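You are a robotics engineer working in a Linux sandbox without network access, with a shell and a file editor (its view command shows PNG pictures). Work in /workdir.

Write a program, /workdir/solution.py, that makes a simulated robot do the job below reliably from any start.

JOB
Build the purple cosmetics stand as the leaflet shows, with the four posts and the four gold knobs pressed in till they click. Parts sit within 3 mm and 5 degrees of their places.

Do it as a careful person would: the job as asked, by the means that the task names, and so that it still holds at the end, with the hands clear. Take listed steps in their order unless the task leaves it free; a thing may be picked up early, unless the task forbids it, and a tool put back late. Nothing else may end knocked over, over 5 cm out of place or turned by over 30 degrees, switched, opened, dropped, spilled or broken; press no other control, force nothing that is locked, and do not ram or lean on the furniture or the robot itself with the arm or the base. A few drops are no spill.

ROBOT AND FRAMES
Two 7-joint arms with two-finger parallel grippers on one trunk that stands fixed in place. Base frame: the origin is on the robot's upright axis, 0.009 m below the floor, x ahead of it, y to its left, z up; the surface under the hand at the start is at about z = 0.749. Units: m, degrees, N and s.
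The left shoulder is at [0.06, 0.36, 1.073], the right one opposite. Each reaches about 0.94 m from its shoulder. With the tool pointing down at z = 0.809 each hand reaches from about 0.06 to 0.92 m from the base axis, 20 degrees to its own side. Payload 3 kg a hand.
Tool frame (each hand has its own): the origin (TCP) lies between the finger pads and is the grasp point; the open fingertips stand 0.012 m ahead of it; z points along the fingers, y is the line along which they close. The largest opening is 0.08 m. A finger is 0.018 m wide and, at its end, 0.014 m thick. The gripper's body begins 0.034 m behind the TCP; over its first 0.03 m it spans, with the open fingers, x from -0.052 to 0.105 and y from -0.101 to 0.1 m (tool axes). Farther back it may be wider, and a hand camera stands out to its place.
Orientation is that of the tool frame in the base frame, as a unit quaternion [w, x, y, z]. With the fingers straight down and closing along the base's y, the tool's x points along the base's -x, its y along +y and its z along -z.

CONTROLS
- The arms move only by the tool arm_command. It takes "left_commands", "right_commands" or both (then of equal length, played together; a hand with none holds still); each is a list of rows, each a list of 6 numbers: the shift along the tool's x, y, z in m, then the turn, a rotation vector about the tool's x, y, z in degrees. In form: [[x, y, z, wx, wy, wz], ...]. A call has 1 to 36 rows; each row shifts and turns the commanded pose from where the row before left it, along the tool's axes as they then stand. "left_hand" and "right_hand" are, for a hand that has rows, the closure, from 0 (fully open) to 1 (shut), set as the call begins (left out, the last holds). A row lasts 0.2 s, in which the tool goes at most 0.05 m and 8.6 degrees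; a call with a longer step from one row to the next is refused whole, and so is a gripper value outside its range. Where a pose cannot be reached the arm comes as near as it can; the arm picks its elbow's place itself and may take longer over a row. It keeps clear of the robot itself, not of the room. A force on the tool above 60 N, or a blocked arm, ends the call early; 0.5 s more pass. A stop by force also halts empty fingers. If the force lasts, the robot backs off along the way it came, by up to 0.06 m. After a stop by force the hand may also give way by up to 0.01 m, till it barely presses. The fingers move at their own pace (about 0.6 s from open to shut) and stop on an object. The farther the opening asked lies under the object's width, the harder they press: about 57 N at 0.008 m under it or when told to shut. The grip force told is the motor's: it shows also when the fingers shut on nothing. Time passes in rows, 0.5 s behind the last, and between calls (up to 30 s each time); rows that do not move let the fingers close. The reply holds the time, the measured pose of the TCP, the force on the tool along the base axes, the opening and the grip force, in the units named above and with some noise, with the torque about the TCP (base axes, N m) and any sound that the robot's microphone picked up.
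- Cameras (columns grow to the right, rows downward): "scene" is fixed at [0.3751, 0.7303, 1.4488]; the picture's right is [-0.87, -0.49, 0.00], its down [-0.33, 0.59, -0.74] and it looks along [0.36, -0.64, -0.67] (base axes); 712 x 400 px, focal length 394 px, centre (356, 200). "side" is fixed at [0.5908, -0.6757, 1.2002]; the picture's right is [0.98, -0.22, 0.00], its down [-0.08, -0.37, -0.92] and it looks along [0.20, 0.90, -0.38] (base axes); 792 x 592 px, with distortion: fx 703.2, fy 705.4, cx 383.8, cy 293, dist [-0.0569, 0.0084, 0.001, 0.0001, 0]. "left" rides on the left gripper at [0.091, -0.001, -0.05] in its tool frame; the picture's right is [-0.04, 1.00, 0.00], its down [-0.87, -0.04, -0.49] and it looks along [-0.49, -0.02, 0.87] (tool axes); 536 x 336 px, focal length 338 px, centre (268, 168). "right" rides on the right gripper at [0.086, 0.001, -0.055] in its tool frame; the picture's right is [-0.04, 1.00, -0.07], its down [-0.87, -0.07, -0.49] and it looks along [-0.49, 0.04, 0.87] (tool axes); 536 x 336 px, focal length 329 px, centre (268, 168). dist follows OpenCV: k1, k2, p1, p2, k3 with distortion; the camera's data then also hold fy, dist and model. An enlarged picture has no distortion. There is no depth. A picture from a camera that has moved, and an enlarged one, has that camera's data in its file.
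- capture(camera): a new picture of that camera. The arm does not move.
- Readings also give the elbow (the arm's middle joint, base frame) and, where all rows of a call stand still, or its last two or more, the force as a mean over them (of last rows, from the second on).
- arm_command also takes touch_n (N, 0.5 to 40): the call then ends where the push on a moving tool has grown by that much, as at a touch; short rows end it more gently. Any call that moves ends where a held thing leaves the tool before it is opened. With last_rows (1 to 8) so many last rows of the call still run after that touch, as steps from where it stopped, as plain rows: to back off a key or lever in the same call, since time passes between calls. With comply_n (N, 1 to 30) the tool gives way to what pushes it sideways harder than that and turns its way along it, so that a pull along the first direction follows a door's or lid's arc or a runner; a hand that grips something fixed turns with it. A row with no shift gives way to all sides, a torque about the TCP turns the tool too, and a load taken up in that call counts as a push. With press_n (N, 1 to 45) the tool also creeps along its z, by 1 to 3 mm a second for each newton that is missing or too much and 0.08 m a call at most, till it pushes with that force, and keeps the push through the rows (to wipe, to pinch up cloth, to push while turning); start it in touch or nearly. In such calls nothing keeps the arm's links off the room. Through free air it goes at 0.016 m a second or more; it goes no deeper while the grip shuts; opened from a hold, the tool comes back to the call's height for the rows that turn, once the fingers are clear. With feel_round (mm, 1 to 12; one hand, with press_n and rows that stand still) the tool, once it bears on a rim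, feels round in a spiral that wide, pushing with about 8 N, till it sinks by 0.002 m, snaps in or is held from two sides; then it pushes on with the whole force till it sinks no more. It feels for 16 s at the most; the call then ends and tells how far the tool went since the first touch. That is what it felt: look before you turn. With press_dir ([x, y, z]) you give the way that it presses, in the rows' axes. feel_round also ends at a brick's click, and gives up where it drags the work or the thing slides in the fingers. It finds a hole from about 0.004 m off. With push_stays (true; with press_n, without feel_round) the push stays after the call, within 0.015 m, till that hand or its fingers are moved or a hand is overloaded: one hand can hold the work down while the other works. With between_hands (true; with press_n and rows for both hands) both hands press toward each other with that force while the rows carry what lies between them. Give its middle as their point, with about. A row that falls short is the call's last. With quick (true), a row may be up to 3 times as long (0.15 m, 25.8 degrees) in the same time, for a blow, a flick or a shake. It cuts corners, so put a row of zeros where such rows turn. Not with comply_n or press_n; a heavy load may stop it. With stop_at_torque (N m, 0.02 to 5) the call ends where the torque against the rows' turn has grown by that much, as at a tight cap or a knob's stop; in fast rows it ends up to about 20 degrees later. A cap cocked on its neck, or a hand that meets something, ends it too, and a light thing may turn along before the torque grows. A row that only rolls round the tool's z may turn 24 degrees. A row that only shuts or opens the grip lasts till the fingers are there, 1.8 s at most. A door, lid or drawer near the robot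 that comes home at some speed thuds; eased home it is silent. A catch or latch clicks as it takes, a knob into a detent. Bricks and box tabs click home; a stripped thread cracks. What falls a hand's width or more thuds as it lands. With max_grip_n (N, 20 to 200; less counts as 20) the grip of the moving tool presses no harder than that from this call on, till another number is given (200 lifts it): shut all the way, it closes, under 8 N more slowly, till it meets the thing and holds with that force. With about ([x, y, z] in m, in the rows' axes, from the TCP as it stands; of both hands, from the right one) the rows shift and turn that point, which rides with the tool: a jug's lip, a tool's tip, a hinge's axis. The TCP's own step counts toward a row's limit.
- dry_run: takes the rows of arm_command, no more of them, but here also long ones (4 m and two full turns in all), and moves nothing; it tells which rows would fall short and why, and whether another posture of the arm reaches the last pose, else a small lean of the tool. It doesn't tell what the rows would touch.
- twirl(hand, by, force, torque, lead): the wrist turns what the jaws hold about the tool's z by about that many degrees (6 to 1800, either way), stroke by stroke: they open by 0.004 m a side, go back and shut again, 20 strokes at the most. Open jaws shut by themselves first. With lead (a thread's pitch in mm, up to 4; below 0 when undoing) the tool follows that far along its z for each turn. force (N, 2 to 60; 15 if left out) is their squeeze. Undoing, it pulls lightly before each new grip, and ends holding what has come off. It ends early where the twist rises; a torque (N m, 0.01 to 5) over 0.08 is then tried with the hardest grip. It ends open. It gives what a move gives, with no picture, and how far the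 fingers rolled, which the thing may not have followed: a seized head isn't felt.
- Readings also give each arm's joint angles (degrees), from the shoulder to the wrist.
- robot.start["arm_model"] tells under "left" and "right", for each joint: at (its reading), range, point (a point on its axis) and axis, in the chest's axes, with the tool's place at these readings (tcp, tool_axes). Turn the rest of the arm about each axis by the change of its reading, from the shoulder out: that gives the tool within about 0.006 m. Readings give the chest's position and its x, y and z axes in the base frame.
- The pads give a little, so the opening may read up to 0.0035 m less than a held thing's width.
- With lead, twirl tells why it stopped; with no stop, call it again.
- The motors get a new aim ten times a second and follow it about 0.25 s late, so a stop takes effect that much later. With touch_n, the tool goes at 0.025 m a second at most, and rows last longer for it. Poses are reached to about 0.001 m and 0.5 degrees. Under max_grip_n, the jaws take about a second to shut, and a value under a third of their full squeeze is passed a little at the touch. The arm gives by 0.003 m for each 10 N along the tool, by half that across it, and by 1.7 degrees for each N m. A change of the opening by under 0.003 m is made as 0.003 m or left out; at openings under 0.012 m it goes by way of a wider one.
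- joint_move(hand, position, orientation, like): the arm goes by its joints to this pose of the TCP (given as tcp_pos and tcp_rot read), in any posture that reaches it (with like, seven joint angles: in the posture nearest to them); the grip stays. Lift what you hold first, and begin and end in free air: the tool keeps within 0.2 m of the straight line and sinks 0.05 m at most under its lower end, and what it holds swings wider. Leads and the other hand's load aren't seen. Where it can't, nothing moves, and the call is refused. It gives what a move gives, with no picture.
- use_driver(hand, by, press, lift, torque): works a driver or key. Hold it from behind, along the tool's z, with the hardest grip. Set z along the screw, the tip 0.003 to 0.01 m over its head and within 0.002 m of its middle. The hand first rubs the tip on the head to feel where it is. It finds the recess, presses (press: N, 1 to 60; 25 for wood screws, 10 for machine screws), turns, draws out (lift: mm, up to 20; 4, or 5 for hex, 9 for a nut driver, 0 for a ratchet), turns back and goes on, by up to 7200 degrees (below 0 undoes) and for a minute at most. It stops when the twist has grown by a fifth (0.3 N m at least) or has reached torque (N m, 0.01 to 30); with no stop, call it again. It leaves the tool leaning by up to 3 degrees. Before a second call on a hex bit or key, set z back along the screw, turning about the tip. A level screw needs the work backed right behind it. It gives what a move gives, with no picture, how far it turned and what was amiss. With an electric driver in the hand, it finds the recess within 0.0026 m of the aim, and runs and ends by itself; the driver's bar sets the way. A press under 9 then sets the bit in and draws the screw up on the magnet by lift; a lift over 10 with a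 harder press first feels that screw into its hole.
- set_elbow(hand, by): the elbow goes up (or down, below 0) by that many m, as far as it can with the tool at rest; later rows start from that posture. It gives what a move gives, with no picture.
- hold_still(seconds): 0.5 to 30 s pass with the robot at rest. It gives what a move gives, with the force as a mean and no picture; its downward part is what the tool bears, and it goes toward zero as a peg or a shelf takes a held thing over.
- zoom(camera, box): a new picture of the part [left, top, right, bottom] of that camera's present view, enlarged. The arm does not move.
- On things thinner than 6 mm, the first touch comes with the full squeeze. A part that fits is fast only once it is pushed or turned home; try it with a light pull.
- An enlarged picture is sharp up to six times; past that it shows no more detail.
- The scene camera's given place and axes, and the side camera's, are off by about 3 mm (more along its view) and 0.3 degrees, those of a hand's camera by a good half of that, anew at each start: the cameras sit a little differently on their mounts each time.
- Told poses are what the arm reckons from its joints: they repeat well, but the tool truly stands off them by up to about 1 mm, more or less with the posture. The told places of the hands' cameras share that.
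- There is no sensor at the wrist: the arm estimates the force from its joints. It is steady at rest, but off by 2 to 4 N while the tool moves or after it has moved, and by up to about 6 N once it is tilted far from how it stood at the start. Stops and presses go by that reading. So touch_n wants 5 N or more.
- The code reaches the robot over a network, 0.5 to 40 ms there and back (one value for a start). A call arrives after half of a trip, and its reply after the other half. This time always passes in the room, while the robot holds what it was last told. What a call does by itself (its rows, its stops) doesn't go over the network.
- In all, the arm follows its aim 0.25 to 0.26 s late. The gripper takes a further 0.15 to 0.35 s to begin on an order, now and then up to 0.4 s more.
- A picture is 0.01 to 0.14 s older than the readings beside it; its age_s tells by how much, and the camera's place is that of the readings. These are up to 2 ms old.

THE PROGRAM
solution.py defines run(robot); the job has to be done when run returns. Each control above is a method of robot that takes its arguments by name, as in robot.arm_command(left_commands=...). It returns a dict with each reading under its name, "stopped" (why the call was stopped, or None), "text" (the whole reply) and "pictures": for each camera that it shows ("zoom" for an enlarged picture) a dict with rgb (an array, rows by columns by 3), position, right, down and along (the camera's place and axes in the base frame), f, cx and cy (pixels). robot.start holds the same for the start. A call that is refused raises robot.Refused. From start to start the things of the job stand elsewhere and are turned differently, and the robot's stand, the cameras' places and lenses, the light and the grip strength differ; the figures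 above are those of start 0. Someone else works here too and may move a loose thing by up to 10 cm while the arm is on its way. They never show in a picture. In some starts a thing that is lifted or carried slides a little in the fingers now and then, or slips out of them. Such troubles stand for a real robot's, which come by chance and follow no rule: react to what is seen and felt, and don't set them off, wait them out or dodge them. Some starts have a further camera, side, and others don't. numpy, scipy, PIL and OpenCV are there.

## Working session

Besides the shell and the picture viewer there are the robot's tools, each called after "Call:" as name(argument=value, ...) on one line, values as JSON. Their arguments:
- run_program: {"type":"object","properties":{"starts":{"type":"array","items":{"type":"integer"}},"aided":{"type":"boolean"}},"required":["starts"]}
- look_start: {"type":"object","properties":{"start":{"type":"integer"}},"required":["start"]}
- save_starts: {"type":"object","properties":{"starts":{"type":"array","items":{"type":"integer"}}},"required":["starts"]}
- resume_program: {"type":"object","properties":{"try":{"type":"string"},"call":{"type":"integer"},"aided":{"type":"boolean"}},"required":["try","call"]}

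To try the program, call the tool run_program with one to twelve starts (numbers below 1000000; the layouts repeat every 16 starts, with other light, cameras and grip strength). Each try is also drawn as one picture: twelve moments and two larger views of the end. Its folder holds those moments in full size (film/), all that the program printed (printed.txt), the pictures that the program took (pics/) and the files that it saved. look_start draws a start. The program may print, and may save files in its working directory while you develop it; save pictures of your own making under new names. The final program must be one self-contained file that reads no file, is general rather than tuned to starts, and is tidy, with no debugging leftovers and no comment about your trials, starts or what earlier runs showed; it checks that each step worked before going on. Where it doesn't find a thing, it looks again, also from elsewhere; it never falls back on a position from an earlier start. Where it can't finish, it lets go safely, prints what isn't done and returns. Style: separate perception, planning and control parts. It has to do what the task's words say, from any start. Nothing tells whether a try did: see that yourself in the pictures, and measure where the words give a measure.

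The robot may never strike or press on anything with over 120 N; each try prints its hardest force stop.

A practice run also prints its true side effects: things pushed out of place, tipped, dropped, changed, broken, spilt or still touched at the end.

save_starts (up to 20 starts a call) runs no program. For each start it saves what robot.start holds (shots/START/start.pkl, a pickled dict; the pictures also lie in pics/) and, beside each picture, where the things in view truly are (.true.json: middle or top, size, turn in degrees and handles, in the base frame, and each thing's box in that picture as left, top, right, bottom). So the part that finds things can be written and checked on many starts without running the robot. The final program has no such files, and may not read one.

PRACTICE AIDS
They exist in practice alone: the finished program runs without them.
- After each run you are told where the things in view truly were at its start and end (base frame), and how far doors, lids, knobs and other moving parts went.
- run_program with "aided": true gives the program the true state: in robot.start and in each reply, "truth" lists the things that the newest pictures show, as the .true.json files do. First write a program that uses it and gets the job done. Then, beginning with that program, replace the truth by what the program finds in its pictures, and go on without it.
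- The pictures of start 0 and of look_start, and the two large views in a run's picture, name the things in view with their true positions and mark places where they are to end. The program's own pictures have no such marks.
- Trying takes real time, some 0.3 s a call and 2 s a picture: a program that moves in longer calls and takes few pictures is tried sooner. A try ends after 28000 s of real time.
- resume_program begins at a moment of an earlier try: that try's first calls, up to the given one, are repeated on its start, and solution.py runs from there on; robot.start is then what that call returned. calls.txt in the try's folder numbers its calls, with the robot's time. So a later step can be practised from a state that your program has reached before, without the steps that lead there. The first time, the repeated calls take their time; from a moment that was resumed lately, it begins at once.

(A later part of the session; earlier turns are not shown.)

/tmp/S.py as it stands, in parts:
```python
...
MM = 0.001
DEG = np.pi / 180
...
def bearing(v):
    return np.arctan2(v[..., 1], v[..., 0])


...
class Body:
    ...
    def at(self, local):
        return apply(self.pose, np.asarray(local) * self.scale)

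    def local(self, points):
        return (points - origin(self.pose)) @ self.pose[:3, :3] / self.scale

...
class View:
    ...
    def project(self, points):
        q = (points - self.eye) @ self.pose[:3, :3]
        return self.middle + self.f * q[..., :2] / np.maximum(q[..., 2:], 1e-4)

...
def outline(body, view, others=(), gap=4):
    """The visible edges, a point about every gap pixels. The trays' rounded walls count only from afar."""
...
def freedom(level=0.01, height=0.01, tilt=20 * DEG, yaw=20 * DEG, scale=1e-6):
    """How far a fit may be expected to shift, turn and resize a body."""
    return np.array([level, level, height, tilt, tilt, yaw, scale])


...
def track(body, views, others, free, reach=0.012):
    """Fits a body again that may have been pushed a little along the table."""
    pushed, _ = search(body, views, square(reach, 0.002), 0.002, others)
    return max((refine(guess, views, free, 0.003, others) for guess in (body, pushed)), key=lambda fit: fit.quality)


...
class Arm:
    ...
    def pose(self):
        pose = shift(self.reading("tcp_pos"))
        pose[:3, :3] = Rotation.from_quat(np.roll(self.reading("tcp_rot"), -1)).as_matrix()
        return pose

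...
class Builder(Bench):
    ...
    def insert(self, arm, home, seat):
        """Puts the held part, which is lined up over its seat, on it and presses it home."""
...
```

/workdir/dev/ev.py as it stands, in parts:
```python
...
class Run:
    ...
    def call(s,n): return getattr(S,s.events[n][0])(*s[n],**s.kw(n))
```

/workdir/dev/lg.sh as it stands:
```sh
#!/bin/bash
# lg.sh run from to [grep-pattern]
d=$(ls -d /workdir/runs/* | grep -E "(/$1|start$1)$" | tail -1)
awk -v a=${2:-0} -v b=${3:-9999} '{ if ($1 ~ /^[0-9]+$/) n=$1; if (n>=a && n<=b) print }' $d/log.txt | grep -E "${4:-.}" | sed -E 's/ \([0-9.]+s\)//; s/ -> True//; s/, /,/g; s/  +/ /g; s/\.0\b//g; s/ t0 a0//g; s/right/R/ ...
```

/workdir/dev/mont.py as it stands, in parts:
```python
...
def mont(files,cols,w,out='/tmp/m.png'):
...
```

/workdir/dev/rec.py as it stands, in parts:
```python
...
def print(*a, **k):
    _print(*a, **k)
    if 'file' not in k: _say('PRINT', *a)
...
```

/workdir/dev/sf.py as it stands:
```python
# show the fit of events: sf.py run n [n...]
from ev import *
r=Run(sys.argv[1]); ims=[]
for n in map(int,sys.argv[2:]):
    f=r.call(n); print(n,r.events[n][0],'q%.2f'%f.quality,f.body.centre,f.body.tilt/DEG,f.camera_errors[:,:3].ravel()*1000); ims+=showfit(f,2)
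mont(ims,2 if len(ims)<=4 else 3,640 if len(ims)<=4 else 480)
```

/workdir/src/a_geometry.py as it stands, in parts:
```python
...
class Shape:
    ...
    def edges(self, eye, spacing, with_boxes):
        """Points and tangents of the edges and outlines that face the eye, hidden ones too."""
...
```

View /tmp/m.png

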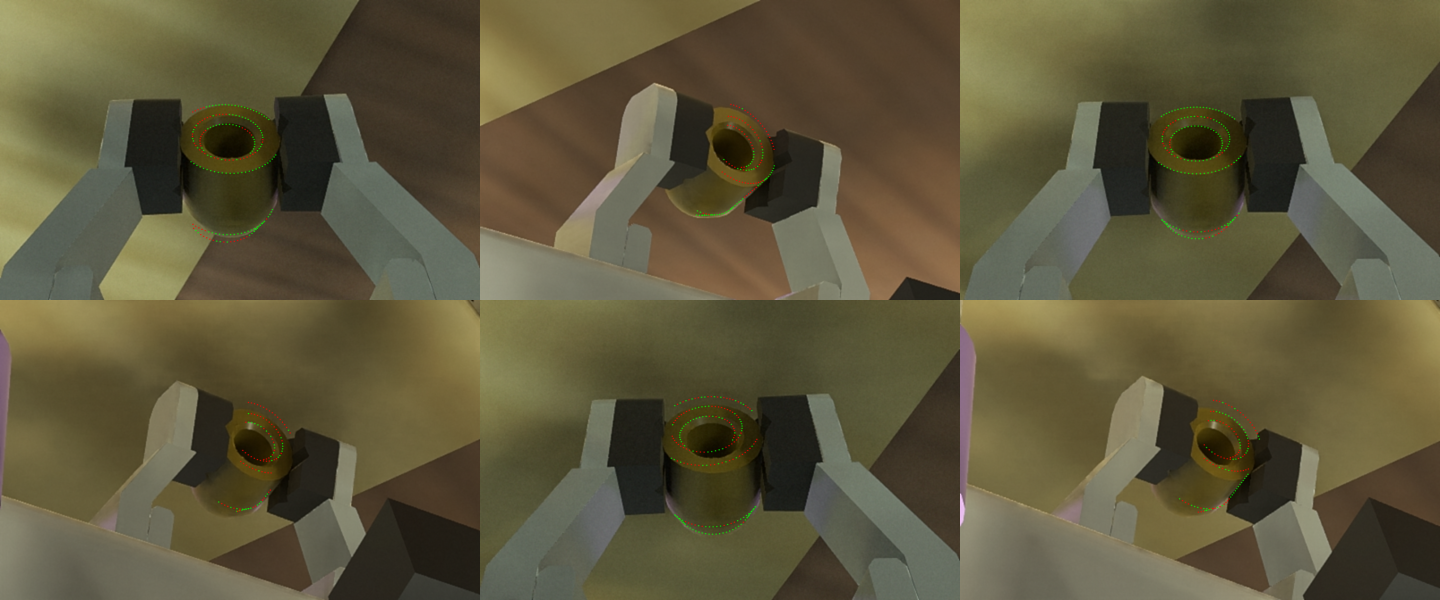

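```bash
cd /workdir; cat src/c_find.py
```

```text
# ======================================================================================================
# Perception: finding the things on the table
# ======================================================================================================

PLAN_CELL = 4 * MM
PLAN = grid(np.arange(0.35, 1.15, PLAN_CELL), np.arange(-0.85, 0.85, PLAN_CELL), [0]).reshape(200, -1, 3)
TABLE_HEIGHTS = np.arange(0.68, 0.86, 0.01)


def votes(views, images, points):
    """The mean of the images at the points, over the views that show them; less where only one does."""
    total, count = 0, 0
    for view, image in zip(views, images):
        pixels = view.project(points)
        shown = view.frames(pixels) * sample(view.unscreened(), pixels)
        total, count = total + sample(image, pixels) * shown, count + shown
    return (total / np.maximum(count, 1.7)).astype(np.float32)


def spots(view, colour, width, near):
    """The likeness of a colour where it stands out in patches narrower than width, at about the distance of near."""
    pixels = int(width / view.pixel_size(near)) | 1
    image = view.likeness(colour)
    narrow = cv2.morphologyEx(image, cv2.MORPH_TOPHAT, np.ones((pixels, pixels), np.uint8))
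    return np.clip(np.minimum(narrow, 1.5 * (image - cv2.GaussianBlur(image, (0, 0), pixels / 2))), 0, 1)


def peaks(score, count, apart, least):
    """The cells of the highest local maxima of a map over PLAN."""
    cells = np.argwhere((score == ndimage.maximum_filter(score, int(2 * apart / PLAN_CELL) | 1)) & (score > least))
    return sorted(map(tuple, cells), key=lambda cell: -score[cell])[:count]


def rectangles(image, length, width, count):
    """(Score, pose at z = 0) where a rectangle of this size is brightest against its border in a map over PLAN."""
    steps = span(np.hypot(length, width) / 2 + 0.04, PLAN_CELL)
    yaws, scores = np.arange(0, 180, 3) * DEG, []
    for yaw in yaws:
        local = np.abs(apply(turn(Z, -yaw), grid(steps, steps, [0]))).reshape(len(steps), -1, 3)
        outside = np.maximum(local[..., 0] - length / 2, local[..., 1] - width / 2)
        inner, border = outside < 0, (outside >= 0) & (outside < 0.025)
        kernel = inner / inner.sum() - 0.6 * border / border.sum()
        scores.append(cv2.filter2D(image, -1, kernel.astype(np.float32), borderType=cv2.BORDER_CONSTANT))
    score, yaw = np.max(scores, 0), yaws[np.argmax(scores, 0)]
    return [(score[cell], shift(PLAN[cell]) @ turn(Z, yaw[cell])) for cell in peaks(score, count, 0.03, 0.15)]


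def square(half, step):
    return grid(span(half, step), span(half, step), [0])


def cube(half, step):
    return grid(*[span(half, step)] * 3)


def best_match(guesses, views, offsets, step, others=(), count=1):
    """The few guesses that match best, each at its best offset."""
    matches = sorted((search(guess, views, offsets, step, others) for guess in guesses), key=lambda m: -m[1])
    return [body for body, _ in matches[:count]]


def turned_about_centre(body, rotations):
    return [body.moved(about(body.centre, turn(rotation))) for rotation in rotations]


def distinct(fits, apart, least):
    """The good fits, best first, without those that repeat a better one."""
    kept = []
    for fit in sorted(fits, key=lambda f: -f.quality):
        if fit.quality > least and all(norm(fit.body.centre - k.body.centre) > apart for k in kept):
            kept.append(fit)
    return kept


def tones_at(views, points, others=()):
    """The median tones of the points in the views that show them."""
    seen = [sample(view.tones(), view.project(points[view.shows(points, others)])) for view in views]
    return np.median(np.concatenate(seen + [np.zeros((1, 3))]), 0)


def shelf_level(views):
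    """The height of the shelves' feet: at about that height the views agree best on what is purple."""
    images = [view.likeness("purple") for view in views]
    return max(TABLE_HEIGHTS, key=lambda z: np.sum(votes(views, images, PLAN[::2, ::2] + z * Z) ** 3)) - 0.016


def find_shelves(views, levels, scale, count, others=()):
    """Up to so many shelves, with their feet near these levels. Steep tilts are tried last."""
    images, guesses, fits = [view.likeness("purple") for view in views], [], []
    for level in levels:
        purple = votes(views, images, PLAN + (level + 0.016) * Z)
        guesses += [(score, Body(TOP, shift(level * Z) @ pose, scale))
                    for score, pose in rectangles(purple, 0.2 * scale, 0.125 * scale, 4)]
    guesses.sort(key=lambda guess: -guess[0])
    for tilt, (_, guess) in product((0, 21 * DEG), guesses[:5]):
        good = distinct(fits, 0.05, 0.5)
        if len(good) < count and all(norm(fit.body.centre - guess.centre) > 0.09 for fit in good):
            turns = grid(span(tilt, 7 * DEG), span(tilt, 7 * DEG), span(4 * DEG, 4 * DEG))
            body, = best_match(turned_about_centre(guess, turns), views, cube(0.018, 0.006), 0.006, others)
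            fits.append(refine(body, views, freedom(scale=0.03), 0.009, others, mount_doubt=MOUNT_DOUBT))
    return [fit.body for fit in distinct(fits, 0.05, 0.4)[:count]]


def name_shelves(shelves, views):
    """Two shelves as (bottom, top): the darker is the bottom one."""
    floor = grid(span(0.07, 0.01), span(0.03, 0.01), [0.02])
    dark, light = sorted(shelves, key=lambda shelf: tones_at(views, shelf.at(floor))[2])
    return replace(dark, shape=BOTTOM), replace(light, shape=TOP)


def colour_cast(views, points, others):
    """The hue that the camera of these views gives to the board, from points that mostly lie on it."""
    return tuple((views[0].cast + tones_at(views, points, others)[:2]).tolist())


def find_board(views, level, scale, others):
    """The board with its top near this level; its y axis points away from the robot."""
    wood = votes(views, [view.likeness("wood") + 0.5 * view.likeness("purple") for view in views], PLAN + level * Z)
    half_length, half_width, thickness = BOARD.boxes[0, :, 1] * scale
    fits = []
    for _, pose in rectangles(wood, 2 * half_length, 2 * half_width, 2):
        guess = Body(BOARD, shift((level - thickness) * Z) @ pose @ turn(Z, np.pi * (pose[0, 1] < 0)), scale)
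        yaws = turned_about_centre(guess, span(3 * DEG, 1.5 * DEG)[:, None] * Z)
        body, = best_match(yaws, views, square(0.042, 0.006), 0.006, others)
        fits.append(refine(body, views, freedom(height=MM, tilt=1e-6), 0.009, others, mount_doubt=MOUNT_DOUBT))
    return next((fit.body for fit in distinct(fits, 1.0, 0.3)), None)


def find_leaflet(views, board, others):
    """The leaflet, which stands somewhere behind the board; or None."""
    guesses = [Body(LEAFLET, board.pose @ shift(0.22 * Y) @ turn(Z, yaw) @ LEAFLET_STANCE)
               for yaw in span(21 * DEG, 3 * DEG)]
    body, = best_match(guesses, views, grid(span(0.16, 0.01), span(0.1, 0.01), [0]), 0.01, others)
    fit = refine(body, views, freedom(height=1e-6, tilt=0.5 * DEG), 0.012, [board, *others])
    return fit.body if fit.quality > 0.45 else None


def inset(board, points):
    """How far inside the board's edges points lie."""
    return (BOARD.boxes[0, :2, 1] - np.abs(board.local(points)[..., :2])).min(-1) * board.scale


def top_of(board):
    return board.at(2 * BOARD.middle)[2]


def ground(board, points):
    """The height of the board or the table under the points."""
    return np.where(inset(board, points) > 0, top_of(board), origin(board.pose)[2])


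def on_open_ground(scene, points):
    """Whether a part may be at these places: around the board, but not under or behind the leaflet."""
    along, _, before = np.moveaxis(scene.leaflet.local(points * (1, 1, 0) + top_of(scene.board) * Z), -1, 0)
    return (inset(scene.board, points) > -0.25) & ((before > 0.004) | (np.abs(along) > LEAFLET.boxes[0, 0, 1]))


def standing_posts(views, scene):
    """The posts that stand upright on the board or the table, clearest first."""
    board, others = scene.board, scene.bodies()
    images = [spots(view, "white", 0.06, board.centre) for view in views]
    feet = PLAN + ground(board, PLAN)[..., None] * Z
    score = np.mean([votes(views, images, feet + z * Z) for z in np.arange(0.015, 0.14, 0.015)], 0)
    fits = []
    for cell in peaks(score * on_open_ground(scene, feet), 16, 0.012, 0.2):
        post, _ = search(Body(POST, shift(feet[cell]), board.scale), views, square(0.009, 0.003), 0.003, others)
        fits.append(refine(post, views, freedom(height=0.5 * MM, tilt=0.5 * DEG), 0.003, others))
    return [squared(fit.body, board) for fit in distinct(apart_from(fits, others), 0.016, 0.43)]


def fallen_posts(views, scene):
    """What may be posts that lie or lean, likeliest first: straight runs of white in the space over the table."""
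    board, others = scene.board, scene.bodies()
    images = [spots(view, "white", 0.06, board.centre) for view in views]
    near = PLAN[on_open_ground(scene, PLAN)]
    space = (near[:, None] + np.arange(0.008, 0.08, 0.005)[:, None] * Z + origin(board.pose) * Z).reshape(-1, 3)
    score = votes(views, images, space)
    cloud = space[np.argsort(-score)[:min(4000, np.sum(score > 0.4))]]
    for body in others:
        cloud = cloud[body.distance(cloud) > (0.006 if body.shape is POST else 0)]
    length, fits, random = 2 * POST.middle[2] * board.scale, [], np.random.default_rng(0)
    while len(cloud) > 10 and len(fits) < 10:
        a, b = random.choice(cloud, (2, 20000))
        apt = (norm(b - a) > 0.04) & (norm(b - a) < length)
        if not apt.any():
            break
        axes = unit(b - a)[apt]
        centres = (a + b)[apt] / 2 + axes * random.uniform(-0.02, 0.02, (apt.sum(), 1))
        runs = centres[:, None] + axes[:, None] * np.linspace(-length / 2, length / 2, 15)[:, None]
        rests = np.abs(runs[..., 2].min(1) - top_of(board) - 0.003) < 0.016
        best = np.argmax(votes(views, images, runs).mean(1) + 0.1 * rests)
        for axis in (axes[best], -axes[best]):
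            guess = Body(POST, shift(centres[best] - axis * length / 2) @ turn(swing(Z, axis)), board.scale)
            offsets = grid(span(0.004, 0.004), span(0.004, 0.004), span(0.036, 0.003)) @ guess.pose[:3, :3].T
            fits.append(refine(search(guess, views, offsets, 0.004, others)[0], views, freedom(), 0.006, others))
        cloud = cloud[segment_distance(runs[best, :1], runs[best, -1:], cloud)[0] > 0.018]
    fits = [fit for fit in apart_from(fits, others) if has_colour(fit.body, views, others)]
    return [squared(fit.body, board) for fit in distinct(fits, 0.016, 0.38)]


def likely_knobs(views, scene):
    """What may be loose knobs, on the table or in a shelf, likeliest first. How they lie is only a guess from afar."""
    board, others = scene.board, scene.bodies()
    images, fits = [spots(view, "gold", 0.04, board.centre) for view in views], []
    raised = [body for body in others if body.shape is TOP and body.centre[2] > top_of(board) + 0.05]
    floors = [(top_of(board), on_open_ground(scene, PLAN)),
              *[(origin(shelf.pose)[2] + 0.008, norm((PLAN - shelf.centre)[..., :2]) < 0.1) for shelf in raised]]
    for level, area in floors:
        points = PLAN + (level + 0.007) * Z
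        score = cv2.GaussianBlur(votes(views, images, points), (0, 0), 1.2) * area
        for cell in peaks(score, 16, 0.012, 0.15):
            guess = Body(KNOB, shift(points[cell] - KNOB.middle), board.scale)
            body, _ = search(guess, views, cube(0.012, 0.003), 0.003, others)
            fits.append(refine(body, views, freedom(tilt=0.5 * DEG), 0.003, others))
    return [squared(fit.body, board) for fit in distinct(apart_from(fits, others), 0.016, 0.25)]


def apart_from(fits, others):
    return [fit for fit in fits if all(body.distance(fit.body.centre) > 0.002 for body in others)]


def same_part(guess, known):
    """The one of the known parts that is at the place of the guess, or None."""
    alike = (part for part in known if part.shape is guess.shape)
    return next((part for part in alike if norm(part.centre - guess.centre) < 0.008), None)


def squared(part, board):
    """A round part with its y axis level; if it nearly stands on the board or the table, then exactly so."""
    foot = origin(part.pose)
    floor = ground(board, foot + square(0.005, 0.005))
    gap = min(foot[2] - floor, key=abs)
    if part.tilt < (8 if part.shape is KNOB else 2) * DEG and abs(gap) < 0.0025:
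        return replace(part, pose=shift(foot - gap * Z))
    return replace(part, pose=shift(foot) @ turn(Z, bearing(part.axis)) @ turn(Y, part.tilt))


def rests(part, board, others):
    """Whether a part bears on something, and neither floats nor sinks in."""
    points = part.at(part.shape.surface(2.5 * MM))
    gap = min(np.min(points[:, 2] - ground(board, points)), *[body.distance(points).min() for body in others])
    return abs(gap) < 0.003


def track(body, views, others, free, reach=0.012):
    """Fits a body again that may have been pushed a little along the table."""
    pushed, _ = search(body, views, square(reach, 0.002), 0.002, others)
    return max((refine(guess, views, free, 0.003, others) for guess in (body, pushed)), key=lambda fit: fit.quality)


def fit_in_hand(part, tool, views, others):
    """Fits a held part, which may have slid or turned between the pads, in views whose cameras are set right."""
    slides = grid(span(0.014, 0.002), [0], span(0.026 if part.shape is POST else 0.014, 0.002)) @ tool[:3, :3].T
    if part.shape is POST:
        slides = apply(turn(swing(-tool[:3, 2], part.axis)), slides) - 0.012 * part.axis
    free = freedom(tilt=(1.5 if part.shape is KNOB else 5) * DEG)

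    def best_fit(guesses):
        fits = [refine(body, views, free, 0.003, others, doubt=POSTURE_DOUBT / 4) for body in guesses]
        return max(fits, key=lambda fit: fit.quality)

    sunk = [part.moved(shift(-depth * Z)) for depth in np.arange(0, 0.013, 0.003)]
    slid = best_fit([*sunk, search(part, views, slides, 0.002, others)[0]])
    if slid.quality > 0.6:
        return slid
    turns = span(36 * DEG, (6 if part.shape is KNOB else 2) * DEG)
    guesses = [part.moved(about(origin(tool), turn(tool[:3, 1], angle))) for angle in turns]
    turned = best_fit(best_match(guesses, views, slides, 0.002, others, count=3))
    return turned if turned.quality > slid.quality + (0.15 if part.shape is KNOB else 0.05) else slid


def knob_guesses(knob, views, others):
    """The likeliest ways in which a knob stands or lies at about this place."""
    images = [cv2.GaussianBlur(spots(view, "gold", 0.04, knob.centre), (0, 0), 0.006 / view.pixel_size(knob.centre))
              for view in views]
    places = knob.centre + cube(0.02, 0.002)
    vacant = np.all([body.distance(places) > 0.004 for body in others], 0)
    golden = places[np.argmax(votes(views, images, places) * vacant)]
    outlined = search(knob, views, cube(0.009, 0.003), 0.003)[0].centre
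    attitudes = [(0, 0), (180, 0), *product((50, 90, 116, 151), range(0, 360, 24))]
    guesses = [replace(knob, pose=shift(centre) @ turn(Z, yaw * DEG) @ turn(Y, tilt * DEG) @ shift(-KNOB.middle))
               for tilt, yaw in attitudes for centre in (golden, outlined)]
    return [match for group, count in ((guesses[:2], 2), (guesses[2:4], 1), (guesses[4:], 8))
            for match in best_match(group, views, cube(0.006, 0.002), 0.002, others, count)]


def post_guesses(post, views, others):
    """A lying post at about this place, either way round."""
    post, _ = search(post, views, cube(0.009, 0.003), 0.003, others)
    return [search(body, views, span(0.02, 0.002)[:, None] * post.axis, 0.002, others)[0]
            for body in turned_about_centre(post, np.outer([0, np.pi], post.pose[:3, 1]))]


def fit_closely(part, views, board, others):
    """Fits a loose post or knob in close views, whichever way round it lies."""
    def merit(fit):
        strayed = ramp(norm(fit.body.centre - part.centre), 0.014, 0.022) if part.shape is KNOB else 0
        return fit.quality + 0.15 * rests(fit.body, board, others) - 0.1 * strayed

    guesses = (knob_guesses if part.shape is KNOB else post_guesses)(part, views, others)
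    return max((refine(body, views, freedom(), 0.003, others) for body in guesses), key=merit)


def seen_in_depth(points, views, others):
    """Whether two of the views show a good share of the points from well apart."""
    rays = [unit(view.eye - points.mean(0)) for view in views if view.shows(points, others).mean() > 0.25]
    return any(norm(a - b) > 0.45 for a, b in product(rays, rays))


def has_colour(body, views, others):
    inner, colour = body.centre + 0.6 * (body.skin - body.centre), body.shape.colour
    values = [sample(view.likeness(colour), view.project(inner[view.shows(inner, others)])) for view in views]
    return np.median(np.concatenate(values + [[0]])) > 0.3


def levelled(shelf, board):
    """A shelf that nearly lies flat on the board, exactly so."""
    if shelf.tilt > 1.5 * DEG or abs(origin(shelf.pose)[2] - top_of(board)) > 0.004:
        return shelf
    return replace(shelf, pose=shift([*origin(shelf.pose)[:2], top_of(board)]) @ turn(Z, bearing(shelf.pose[:3, 0])))


def find_stand(views, last, held):
    """The scene with only the shelves and what sits on its seats; None without the bottom shelf.

    Of the last scene it keeps which parts are home, and follows the board and the leaflet. held: the shapes in hand.
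    """
    fit = track(last.board, views, last.bodies(), freedom(height=1e-6, tilt=1e-6), reach=0.03)
    board, level = fit.body if fit.quality > 0.5 else last.board, top_of(last.board)
    storey = SEATS[TOP_SEAT][1] * board.scale
    wanted = [shape for shape in (BOTTOM, TOP) if shape not in held]
    shelves = find_shelves(views, [level + storey[2]], board.scale, 1) if len(last.home) >= TOP_SEAT else []
    if shelves and TOP in wanted and shelves[0].tilt < 8 * DEG:
        under = levelled(replace(shelves[0], pose=shift([*shelves[0].centre[:2], level])
                                 @ turn(Z, bearing(shelves[0].pose[:3, 0]))), board)
        named = {BOTTOM: under, TOP: shelves[0]}
    else:
        shelves += find_shelves(views, [level], board.scale, len(wanted) - len(shelves))
        named = dict(zip(wanted, name_shelves(shelves, views) if len(shelves) == 2 else shelves))
    if BOTTOM in wanted and BOTTOM not in named:
        return None
    for shape, shelf in named.items():
        others = [other for other in named.values() if other is not shelf]
        fit = refine(Body(shape, shelf.pose, board.scale), views, freedom(), 0.005, others)
        named[shape] = levelled(fit.body, board)
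    scene = Scene(board, find_leaflet(views, board, last.bodies(last.leaflet)) or last.leaflet, named.get(BOTTOM),
                  [named[TOP]] if TOP in named else [], set(last.home), set(last.home))
    if scene.bottom and last.bottom and scene.bottom.pose[:3, 0] @ last.bottom.pose[:3, 0] < 0:
        scene.bottom = replace(scene.bottom, pose=scene.bottom.pose @ turn(Z, np.pi))
    for seat in scene.due() if scene.bottom else ():
        if is_taken(scene, seat, views):
            scene.seated.add(seat)
    if TOP_SEAT in scene.seated:
        scene.loose = []
    return scene


def is_taken(scene, seat, views):
    """Whether a part sits on the seat, pressed in or not."""
    if seat == TOP_SEAT:
        return any(norm(shelf.centre - scene.seat(seat).centre) < 0.003 for shelf in scene.loose)
    others = scene.bodies()
    part, _ = search(scene.seat(seat), views, np.arange(0, 0.014, 0.002)[:, None] * Z, 0.002, others)
    fit = refine(part, views, freedom(level=MM, tilt=2 * DEG), 0.003, others)
    return fit.quality > 0.4 and has_colour(fit.body, views, others)
```

```bash
cd /workdir; W=230 dev/lg.sh 045_start6411 345 392 | cut -c1-250 | head -50
```

```text
 349 684.1 lower L P[623.7,-69.7,761.9] l60 y-165 -> 0.0008
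 350 686.3 . arm_command L [0.6237,-0.0703,0.7626] F [-1.72,0.03,1.37] w 0.0205 17.5 
 351 687.4 . arm_command L [0.6237,-0.0703,0.7626] F [-1.75,0.01,1.34] w 0.0201 58.8 
 352 689 deliver L
 353 695.2 travel L P[641.5,27.2,910.3] l60 y-114.4
 353 695.2 line_up L
 355 701.7 travel R P[709.9,-297.4,1203.9] l32.5 y98.4
 358 701.7 #75 fit_in_hand knob@[644.2,32.9,946.8] t0.2 a55.1 P[641.7,27.6,951.4] l59.8 y-114.5 -> Fit(q0.85 n[99,0] knob@[644.2,34,944.6] t0.2 a79.8)
 362 707.5 lower L P[641.5,26.3,935.7] l60 y-114.6 -> -0.0007
 366 707.5 #76 fit_in_hand knob@[644.6,32.4,928.3] t0.3 a-86.7 P[642.1,26,935] l60.3 y-114.7 -> Fit(q0.86 n[101,0] knob@[644.5,32.2,928.7] t0.3 a-93.8)
 366 707.5 -> P[641.6,26.5,912.3] l60 y-114.6
 366 707.5 insert L P[641.6,26.5,912.3] l60 y-114.6 7
 371 714.4 . arm_command L [0.6419,0.0263,0.9213] F [-3.5,2.5,2] w 0.0198 58.6 {'stopped': 'stopped in row 8 (L hand): the force on the tool changed by as much'}
 371 714.4 lower L P[641.6,26.5,912.3] l60 y-114.6 -> 0.0090
 372 715.7 . arm_command L [0.642,0.0261,0.9213] F [-3.5,2.5,1.6] w 0.0198 58.6 {'stopped': 'stopped in row 4 (L hand): the force on the tool changed by as much'}
 372 715.7 lower L P[641.6,26.5,912.3] l60 y-114.6 -> 0.0090
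 373 731.3 . arm_command L [0.6454,0.0218,0.9115] F [-3.21,3.07,8.43] w 0.0201 58.7 {'stopped': 'stopped in row 3 (L hand): it sank and bears again,or is held from','the L tool went since the first touch': [0.0032,-0.0044,-0.0098]
 373 731.3 feel_for_hole L -> None
 373 731.3 press L 12 0.9103
 374 732.5 . arm_command L [0.6455,0.0217,0.9115] F [-3.09,2.92,6.87] w 0.0201 58.7 
 375 733.6 . arm_command L [0.6457,0.0216,0.9114] F [-4.03,3.52,10.97] w 0.0201 58.9 
 376 734.7 . arm_command L [0.6456,0.0217,0.9114] F [-2.34,1.99,14.31] w 0.0201 58.6 
 377 735.7 . arm_command L [0.6457,0.0216,0.9115] F [-2.6,1.7,1.1] w 0.0201 58.5 
 379 738.4 check_seat L 7
 381 740.1 travel R P[709.9,-297.4,1183.5] l32.5 y98.4
 383 745.9 travel L P[716,159.7,1063.7] l33.3 y-127.1
 385 749.2 travel R P[626.1,-119.3,1060.4] l32.5 y78.4
 386 749.2 #77 track top shelf@[706.3,-52,878.9] t0 a-84.4 -> Fit(q0.77 n[88,0,109,96] top shelf@[707.4,-41.9,879.3] t0 a-84.7)
 386 749.2 #78 refine Fit(q0.44 n[244,0,134,141] knob@[645.3,41.8,903.2] t0.3 a141.3) off [-0.1 -1.2 -3.1] scale 0.9639
 386 749.2 PRINT Setback: the knob does not look seated.
 386 749.2 survey 
 388 758.6 travel L P[649.9,102.5,1133.3] l5.3 y-26
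 391 765.7 travel R P[585.1,-247.2,1237.8] l4.9 y18.6
```

```bash
cd /workdir; W=230 dev/lg.sh 045_start6411 296 349 'track|Transfer|check_seat|refine|PRINT|stopped' | cut -c1-250 | head -30; cd dev; python sf.py 045_start6411 75 76 78
```

```text
 306 612.4 #67 track top shelf@[706.3,-53.2,878.9] t0 a-84.9 -> Fit(q0.80 n[145,142,136,133] top shelf@[706.5,-53.1,879.4] t0 a-84.8)
 317 628.6 #69 track top shelf@[706.5,-53.1,878.9] t0 a-84.8 -> Fit(q0.77 n[99,129,108,132] top shelf@[706.1,-53.7,879.4] t0 a-84.6)
 322 635.9 . arm_command R [0.7679,-0.1384,0.9177] F [-0.5,-2.7,2.1] w 0.0201 58.5 {'stopped': 'stopped in row 9 (R hand): the force on the tool changed by as muc'}
 335 651.3 check_seat R 5
 337 651.3 #71 track top shelf@[706.1,-53.7,878.9] t0 a-84.6 -> Fit(q0.75 n[68,91] top shelf@[706.3,-52,879.3] t0 a-84.4)
 337 651.3 #72 refine Fit(q0.72 n[178,143] knob@[769,-136.6,905.8] t0.1 a-91.8) off [ 0.3 0.1 -0.4] scale 0.9639
 337 651.3 #73 plan_transfer knob@[627.9,-69.5,757.5] -> Transfer(c2.96 L knob@[627.9,-69.5,757.5] hold[6,0,16] pitch60 op37 grasp P[622.1,-71.1,761.9] l60 y-165 goal [644,33,894] seat 7)
 337 651.3 fetch Transfer(c2.96 L knob@[627.9,-69.5,757.5] hold[6,0,16] pitch60 op37 grasp P[622.1,-71.1,761.9] l60 y-165 goal [644,33,894] seat 7)
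 341 667.6 #74 track knob@[627.9,-69.5,757.5] -> Fit(q0.78 n[253] knob@[629.5,-68.2,757.5] t0 a122.7)
75 fit_in_hand q0.85 [0.6442 0.034  0.9446] 0.20923350196759416 [-0.      0.0006  0.0006  0.      0.      0.    ]
76 fit_in_hand q0.86 [0.6445 0.0322 0.9287] 0.312358341730103 [-0.0001  0.0003  0.0007  0.      0.      0.    ]
78 refine q0.44 [0.6453 0.0418 0.9032] 0.3488671573140467 [-0.0984 -0.2639  0.1534  0.      0.      0.     -0.0142  0.3141  0.0246 -0.103  -0.2998 -0.0319]
```

View /tmp/m.png

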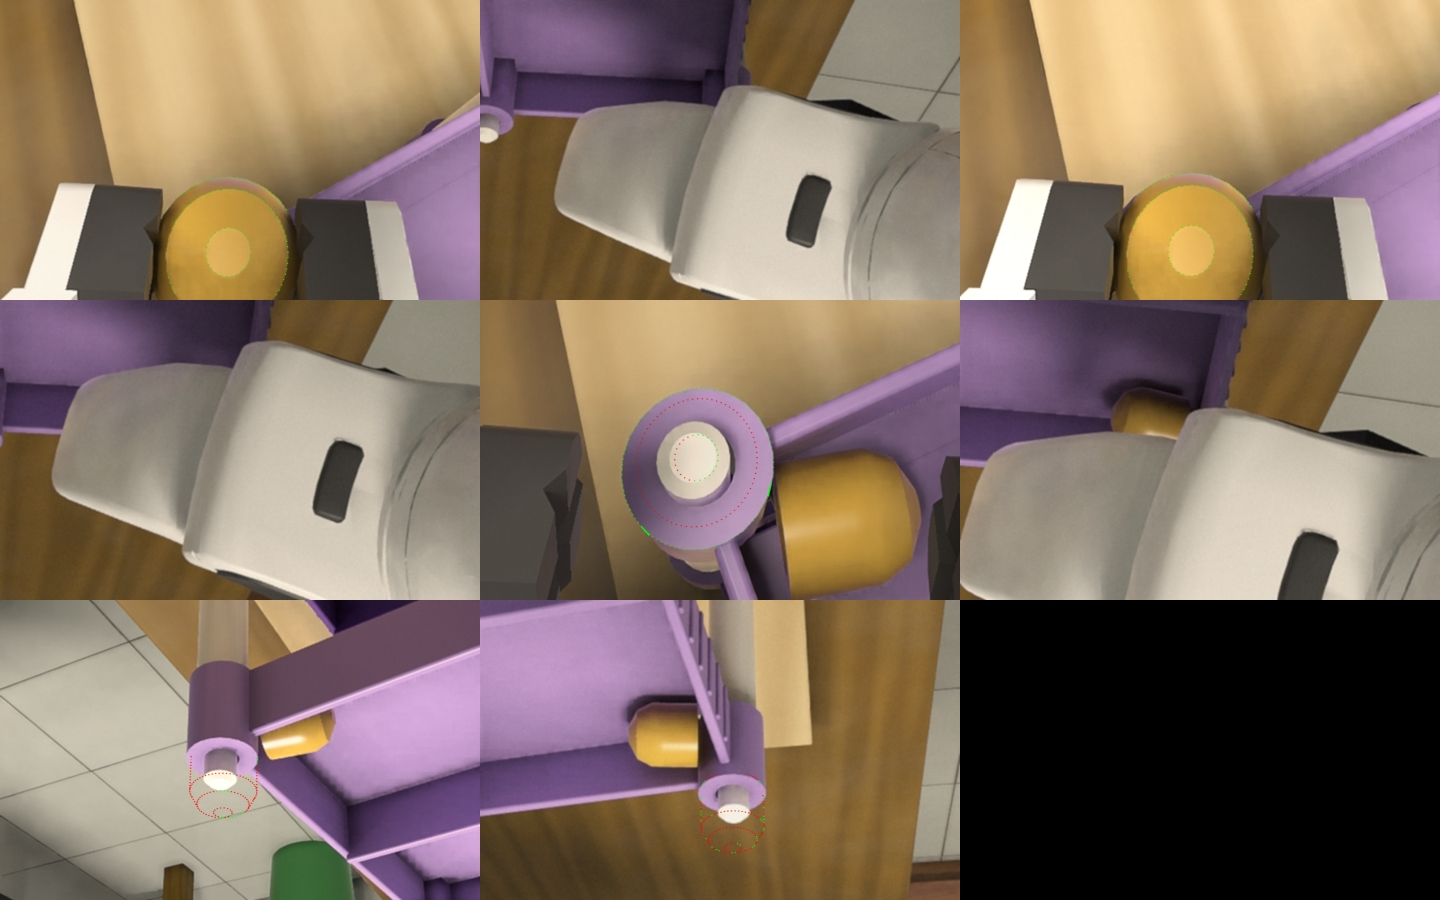

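```bash
cd /workdir/dev; cat sf.py; cat > /tmp/t.py <<'E'
import sys; sys.path.insert(0,'/workdir/dev')
from ev import *
r=Run('045_start6411')
for n in (75,76):
    part,tool,views,others=r[n]
    base=others[0]
    print([len(outline(base,v,[part,*others[1:]]).local) for v in views], base.centre)
    f=track(base,views,[part,*others[1:]],freedom(height=0.5*MM,tilt=1e-6,yaw=3*DEG))
    print(f.quality,f.body.centre,bearing(f.body.pose[:3,0])/DEG,bearing(base.pose[:3,0])/DEG, f.body.at(base.local(np.array([.644,.033,.894]))))
part,views,others,free=r[74]
print([o.shape.name for o in others])
E
python /tmp/t.py; W=200 ./lg.sh 045_start6411 337 353 | cut -c1-200; sed -n '339,352p' ../runs/045_start6411/calls.txt | cut -c1-200
```

```text
# show the fit of events: sf.py run n [n...]
from ev import *
r=Run(sys.argv[1]); ims=[]
for n in map(int,sys.argv[2:]):
    f=r.call(n); print(n,r.events[n][0],'q%.2f'%f.quality,f.body.centre,f.body.tilt/DEG,f.camera_errors[:,:3].ravel()*1000); ims+=showfit(f,2)
mont(ims,2 if len(ims)<=4 else 3,640 if len(ims)<=4 else 480)
[0, 46] [ 0.7063 -0.052   0.8789]
0.808730835467577 [ 0.7057 -0.0523  0.8789] -84.66507803553324 -84.40848487740566 [0.6437 0.033  0.894 ]
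[0, 0] [ 0.7063 -0.052   0.8789]
0.11827299301799984 [ 0.6948 -0.064   0.8789] -84.48242582873944 -84.40848487740566 [0.6326 0.0211 0.894 ]
["the board's rings", 'leaflet', 'bottom shelf', 'knob', 'knob', 'post', 'post', 'post', 'post', 'top shelf', 'knob']
 337 651.3 #71 track top shelf@[706.1,-53.7,878.9] t0 a-84.6 -> Fit(q0.75 n[68,91] top shelf@[706.3,-52,879.3] t0 a-84.4)
 337 651.3 #72 refine Fit(q0.72 n[178,143] knob@[769,-136.6,905.8] t0.1 a-91.8) off [ 0.3 0.1 -0.4] scale 0.9639
 337 651.3 #73 plan_transfer knob@[627.9,-69.5,757.5] -> Transfer(c2.96 L knob@[627.9,-69.5,757.5] hold[6,0,16] pitch60 op37 grasp P[622.1,-71.1,761.9] l60 y-165 goal [644,33,894] seat 7)
 337 651.3 fetch Transfer(c2.96 L knob@[627.9,-69.5,757.5] hold[6,0,16] pitch60 op37 grasp P[622.1,-71.1,761.9] l60 y-165 goal [644,33,894] seat 7)
 339 659.8 travel R P[480.1,-559.9,1123.2] l0 y-0
 340 667.6 travel L P[571.9,-84.5,791.9] l60 y-165
 340 667.6 travel L P[571.9,-84.5,791.9] l60 y-165
 341 667.6 #74 track knob@[627.9,-69.5,757.5] -> Fit(q0.78 n[253] knob@[629.5,-68.2,757.5] t0 a122.7)
 342 670.1 travel L P[623.7,-69.7,761.9] l60 y-165
 349 684.1 lower L P[623.7,-69.7,761.9] l60 y-165 -> 0.0008
 350 686.3 . arm_command L [0.6237,-0.0703,0.7626] F [-1.72,0.03,1.37] w 0.0205 17.5 
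 351 687.4 . arm_command L [0.6237,-0.0703,0.7626] F [-1.75,0.01,1.34] w 0.0201 58.8 
 352 689 deliver L
 353 695.2 travel L P[641.5,27.2,910.3] l60 y-114.4
 353 695.2 line_up L
339 659.8 s arm_command
340 667.6 s arm_command
341 667.6 s zoom
342 670.1 s arm_command
343 671.0 s arm_command
344 672.0 s arm_command
345 677.6 s arm_command
346 678.5 s arm_command
347 679.5 s arm_command
348 680.4 s arm_command
349 684.1 s arm_command
350 686.3 s arm_command
351 687.4 s arm_command
352 689.0 s arm_command
```

```bash
cd /workdir/dev; cat ../src/a_geometry.py | sed -n 95,349p; cat > /tmp/t.py <<'E'
import sys; sys.path.insert(0,'/workdir/dev')
from ev import *
r=Run('045_start6411'); ims=[]
after=r.call(77).body
for n in (75,76):
    part,tool,views,others=r[n]
    base=others[0]
    for v in views:
        im=v.rgb.copy()
        for b,c in ((base,(0,255,0)),(after,(255,0,0))):
            l,t=b.shape.edges(b.local(v.eye),0.002,True)
            for p in v.project(b.at(l)): cv2.circle(im,(int(p[0]),int(p[1])),1,c,-1)
        ims.append(im)
mont(ims,2,700)
E
python /tmp/t.py
```

```text
def origin(pose):
    return pose[..., :3, 3]


def pose_gap(a, b):
    """How far two poses are apart, at a hand's width from their origins."""
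    error = inverse(a) @ b
    return norm(origin(error)) + 0.1 * norm(rotvec(error))


def apply(pose, points):
    """Points through one pose, or (n, 3) points through each of many."""
    moved = np.asarray(points) @ np.swapaxes(pose[..., :3, :3], -1, -2)
    return moved + (origin(pose) if pose.ndim == 2 else origin(pose)[..., None, :])


def line(a, b, spacing):
    n = max(1, int(round(norm(b - a) / spacing)))
    return a + (np.arange(n)[:, None] + 0.5) / n * (b - a)


def spokes(radius, spacing):
    n = max(8, int(2 * np.pi * radius / spacing))
    return heading(np.arange(n) * 2 * np.pi / n)


def segment_distance(a, b, points):
    """Distances (m, n) from m segments a-b to n points."""
    along, offset = (b - a)[:, None], points - a[:, None]
    t = np.clip(np.sum(offset * along, -1) / np.sum(along * along, -1), 0, 1)
    return norm(offset - t[..., None] * along)


class Shape:
    """A solid made of boxes and of turned pieces whose axes run along z.

    turned: (x, y, [(radius, z), ...] from the foot up);  boxes: (x0, x1, y0, y1, z0, z1);
    holes: (x, y, (radius, z) of the mouth, (radius, z) where the bore begins).
    """

    def __init__(self, name, colour=None, turned=(), boxes=(), holes=()):
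        self.name, self.colour = name, colour
        self.boxes = np.reshape(boxes, (-1, 3, 2)) * MM
        self.rims = np.reshape([(x, y, *p) for x, y, profile in turned for p in profile], (-1, 4)) * MM
        self.cones = np.reshape([(x, y, *a, *b) for x, y, profile in turned
                                 for a, b in zip(profile, profile[1:]) if b[1] > a[1]], (-1, 6)) * MM
        self.holes = np.reshape([(x, y, *mouth, *bore) for x, y, mouth, bore in holes], (-1, 6)) * MM

    @lru_cache(maxsize=None)
    def surface(self, spacing):
        """Points all over the surface."""
        points = []
        for a, b in zip(self.rims, self.rims[1:]):
            if np.all(a[:2] == b[:2]):
                points += [(x, y, z) + r * spokes(r, spacing)
                           for x, y, r, z in np.linspace(a, b, int(norm(b - a) / spacing) + 2)]
        for box in self.boxes:
            ticks = [np.linspace(a, b, int((b - a) / spacing) + 2) for a, b in box]
            points += [grid(*ticks[:k], box[k], *ticks[k + 1:]) for k in range(3)]
        return np.unique(np.concatenate(points), axis=0)

    @property
    def skin(self):
        return self.surface(9 * MM)

    @property
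    def round(self):
        return not len(self.boxes)

    @cached_property
    def middle(self):
        return Z * (self.skin[:, 2].min() + self.skin[:, 2].max()) / 2

    def distance(self, points):
        """About how far points lie outside the solid (below 0: inside)."""
        x, y, z = np.moveaxis(points, -1, 0)
        gaps = [[np.abs(v - (a + b) / 2) - (b - a) / 2 for v, (a, b) in zip((x, y, z), box.tolist())]
                for box in self.boxes]
        gaps += [[np.hypot(x - cx, y - cy) - max(r0, r1), np.abs(z - (z0 + z1) / 2) - (z1 - z0) / 2]
                 for cx, cy, r0, z0, r1, z1 in self.cones.tolist()]
        return np.min([np.sqrt(sum(np.maximum(g, 0) ** 2 for g in gap)) + np.minimum(np.max(gap, 0), 0)
                       for gap in gaps], 0)

    def blocks(self, eye, points, slack=0.08 * MM):
        """Whether the solid, shrunk by slack, lies between the eye and each point."""
        ray = points - eye
        ray = np.where(np.abs(ray) < 1e-9, 1e-9, ray)[:, None]
        ends = [(self.boxes[..., k] + s - eye) / ray for k, s in enumerate((slack, -slack))]
        in_box = np.maximum(np.minimum(*ends).max(-1), 0) < np.minimum(np.maximum(*ends).min(-1), 1)
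        x, y, r0, z0, r1, z1 = self.cones.T
        dx, dy, dz = np.moveaxis(ray, -1, 0)
        ends = (z0 + slack - eye[2]) / dz, (z1 - slack - eye[2]) / dz
        first, last = np.maximum(np.minimum(*ends), 0), np.minimum(np.maximum(*ends), 1)
        slope = (r1 - r0) / (z1 - z0)
        ex, ey, er = eye[0] - x, eye[1] - y, r0 - slack + slope * (eye[2] - z0)
        a, b = dx ** 2 + dy ** 2 - (slope * dz) ** 2, ex * dx + ey * dy - er * slope * dz
        nearest = np.clip(-b / np.where(np.abs(a) < 1e-12, 1e-12, a), first, last)
        depth = np.min([a * t * t + 2 * b * t for t in (first, nearest, last)], 0) + ex ** 2 + ey ** 2 - er ** 2
        return in_box.any(1) | ((first < last) & (depth < 0)).any(1)

    def edges(self, eye, spacing, with_boxes):
        """Points and tangents of the edges and outlines that face the eye, hidden ones too."""
        pieces = [np.zeros((2, 0, 3))]
        for x, y, r, z in np.concatenate([self.rims, self.holes[:, :4]]):
            out = spokes(r, spacing)
            pieces.append(((x, y, z) + r * out, np.cross(Z, out)))
        for x, y, mouth, level, r, z in self.holes:
            out = spokes(r, spacing)
            ray = eye - (x, y, z) - r * out
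            through = norm((r * out + ray * (level - z) / ray[:, 2:])[:, :2]) < mouth - 0.5 * MM
            if z != level:
                pieces.append(((x, y, z) + r * out[through], np.cross(Z, out[through])))
        segments = []
        for x, y, r0, z0, r1, z1 in self.cones:
            to_eye = eye - (x, y, z0)
            cosine = (r0 + (r1 - r0) / (z1 - z0) * to_eye[2]) / max(norm(to_eye[:2]), 1e-9)
            if abs(cosine) < 1:
                for out in heading(bearing(to_eye) + np.arccos(cosine) * np.array([-1, 1])):
                    segments.append(((x, y, z0) + r0 * out, (x, y, z1) + r1 * out))
        for box in self.boxes if with_boxes else ():
            corners = grid(*box)
            segments += [(corners[i], corners[i + k]) for i in range(8) for k in (2, 4)
                         if not i & k and norm(corners[i + k] - corners[i]) > 0.03]
        for a, b in segments:
            points = line(a, b, spacing)
            pieces.append((points, np.tile(unit(b - a), (len(points), 1))))
        return [np.concatenate(column) for column in zip(*pieces)]


@dataclass(eq=False)
class Body:
    """A shape at a pose and size."""
    shape: Shape
    pose: np.ndarray
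    scale: float = 1.0

    def at(self, local):
        return apply(self.pose, np.asarray(local) * self.scale)

    def local(self, points):
        return (points - origin(self.pose)) @ self.pose[:3, :3] / self.scale

    def moved(self, motion):
        return replace(self, pose=motion @ self.pose)

    def blocks(self, eye, points, slack=0.08 * MM):
        return self.shape.blocks(self.local(eye), self.local(points), slack)

    def distance(self, points):
        return self.shape.distance(self.local(points)) * self.scale

    @property
    def centre(self):
        return self.at(self.shape.middle)

    @property
    def axis(self):
        return self.pose[:3, 2]

    @property
    def tilt(self):
        return np.arccos(np.clip(self.axis[2], -1, 1))

    @property
    def skin(self):
        return self.at(self.shape.skin)


def motion_between(body, pose):
    """The least motion that takes the body to the pose, or to one in which it looks the same."""
    if body.shape.round:
        return shift(origin(pose)) @ turn(swing(body.axis, pose[:3, 2])) @ shift(-origin(body.pose))
    return pose @ turn(Z, np.pi * (pose[:3, 0] @ body.pose[:3, 0] < 0)) @ inverse(body.pose)


# The kit at its usual size; the size at hand is measured.
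CORNERS = [(93.7, 55.8), (-93.7, 55.8), (-93.7, -55.8), (93.7, -55.8)]
POST_PROFILE = [(6, 0), (7, 1), (7, 16), (9, 16), (9, 106), (5.5, 106), (5.5, 146), (3.5, 148)]
KNOB_PROFILE = [(11, 0), (11, 16), (8.5, 21), (3, 24)]
SOCKET_PROFILE = [(12, 0), (12, 32)]
TRAY = [(-84, 84, 54, 58, 0, 27), (-84, 84, -58, -54, 0, 27), (92, 96, -46, 46, 0, 27),
        (-96, -92, -46, 46, 0, 27), (-2, 2, -56, 56, 0, 27), (-92, 92, -54, 54, 0, 4)]

POST = Shape("post", "white", turned=[(0, 0, POST_PROFILE)])
KNOB = Shape("knob", "gold", turned=[(0, 0, KNOB_PROFILE)], holes=[(0, 0, (7.4, 0), (5.8, 1.5))])
BOTTOM = Shape("bottom shelf", "purple", [(x, y, SOCKET_PROFILE) for x, y in CORNERS], TRAY,
               [(x, y, (8.6, 32), (7.1, 30.5)) for x, y in CORNERS])
TOP = Shape("top shelf", "purple", [(x, y, SOCKET_PROFILE) for x, y in CORNERS], TRAY,
            [(x, y, (6, 32), (6, 32)) for x, y in CORNERS])
BOARD = Shape("board", "wood", boxes=[(-275, 275, -165, 165, 0, 14)])
RINGS = Shape("the board's rings", turned=[(x, y, [(15, 14), (15, 26), (8, 26)]) for x in (160, 230) for y in (0, 80)])
LEAFLET = Shape("leaflet", "white", boxes=[(-210, 210, 0, 297, -3, 0)])
LEAFLET_STANCE = shift(4.5 * MM * Z) @ turn(X, 60 * DEG)        # on its easel

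# The gripper with its camera, in the tool frame. A finger: (half width, from, to outward of its pad, from, to in z).
FINGER = [(9, 0, 14, -8, 12), (10, 5, 21, -22, -8), (11, 0, 27, -36, -22)]
HAND_BOXES = [(-22, 22, -102, 102, -64, -32), (-32, 32, -104, 104, -128, -64), (-53, -20, -16, 16, -84, -38),
              (74, 108, -24, 24, -62, -40), (74, 120, -24, 24, -84, -54), (30, 80, -12, 12, -104, -66),
              (-43, 43, -45, 0, -155, -103), (-37, 37, -94, -45, -150, -103)]
WRIST = (0, 0, [(52, -290), (52, -165), (46, -165), (46, -103)])


@lru_cache(maxsize=None)
def hand_shape(opening_mm, whole):
    boxes = [(-w, w, *sorted((s * (opening_mm / 2 + a), s * (opening_mm / 2 + b))), z0, z1)
             for w, a, b, z0, z1 in FINGER for s in (-1, 1)]
    return Shape("hand", boxes=boxes + HAND_BOXES, turned=[WRIST]) if whole else Shape("fingers", boxes=boxes)


def hand(pose, opening):
    return Body(hand_shape(round(opening / MM), True), pose)


def fingers(pose, opening):
    return Body(hand_shape(round(opening / MM), False), pose)


# The leaflet's order: each part's shape, and the place of its foot from the bottom shelf's.
SEATS = [(shape, np.array(place) * MM) for shape, places in (
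    (POST, [(x, y, 16) for x, y in CORNERS]), (TOP, [(0, 0, 122)]), (KNOB, [(x, y, 154) for x, y in CORNERS]))
    for place in places]
TOP_SEAT = 4
KNOB_SEATS = range(TOP_SEAT + 1, len(SEATS))
TALLEST = 0.175     # about the height of the whole stand


@dataclass
class Scene:
    """What is known of the things on the table. A part in a hand is not among them."""
    board: Body
    leaflet: Body
    bottom: Body
    loose: list = field(default_factory=list)
    seated: set = field(default_factory=set)        # the seats that have a part on them
    home: set = field(default_factory=set)          # those where it is all the way in

    def seat(self, number):
        """The part of this seat as it is to end."""
        shape, place = SEATS[number]
        return Body(shape, self.bottom.pose @ shift(place * self.bottom.scale), self.bottom.scale)

    def bodies(self, *without):
        """All but the board itself, and but these bodies or seat numbers."""
        things = [body for body in (self.leaflet, self.bottom, *self.loose) if body and body not in without]
        return [replace(self.board, shape=RINGS), *things, *[self.seat(n) for n in self.seated if n not in without]]

    def lacks(self, shape, held):
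        """How many parts of this shape are neither seated, nor loose, nor among the held shapes."""
        free_seats = sum(s is shape and n not in self.seated for n, (s, _) in enumerate(SEATS))
        return free_seats - sum(body.shape is shape for body in self.loose) - held.count(shape)

    def due(self):
        """The seats of the leaflet's present step that are not done."""
        undone = [n for n in range(len(SEATS)) if n not in self.home]
        return [n for n in undone if SEATS[n][0] is SEATS[undone[0]][0]]
```

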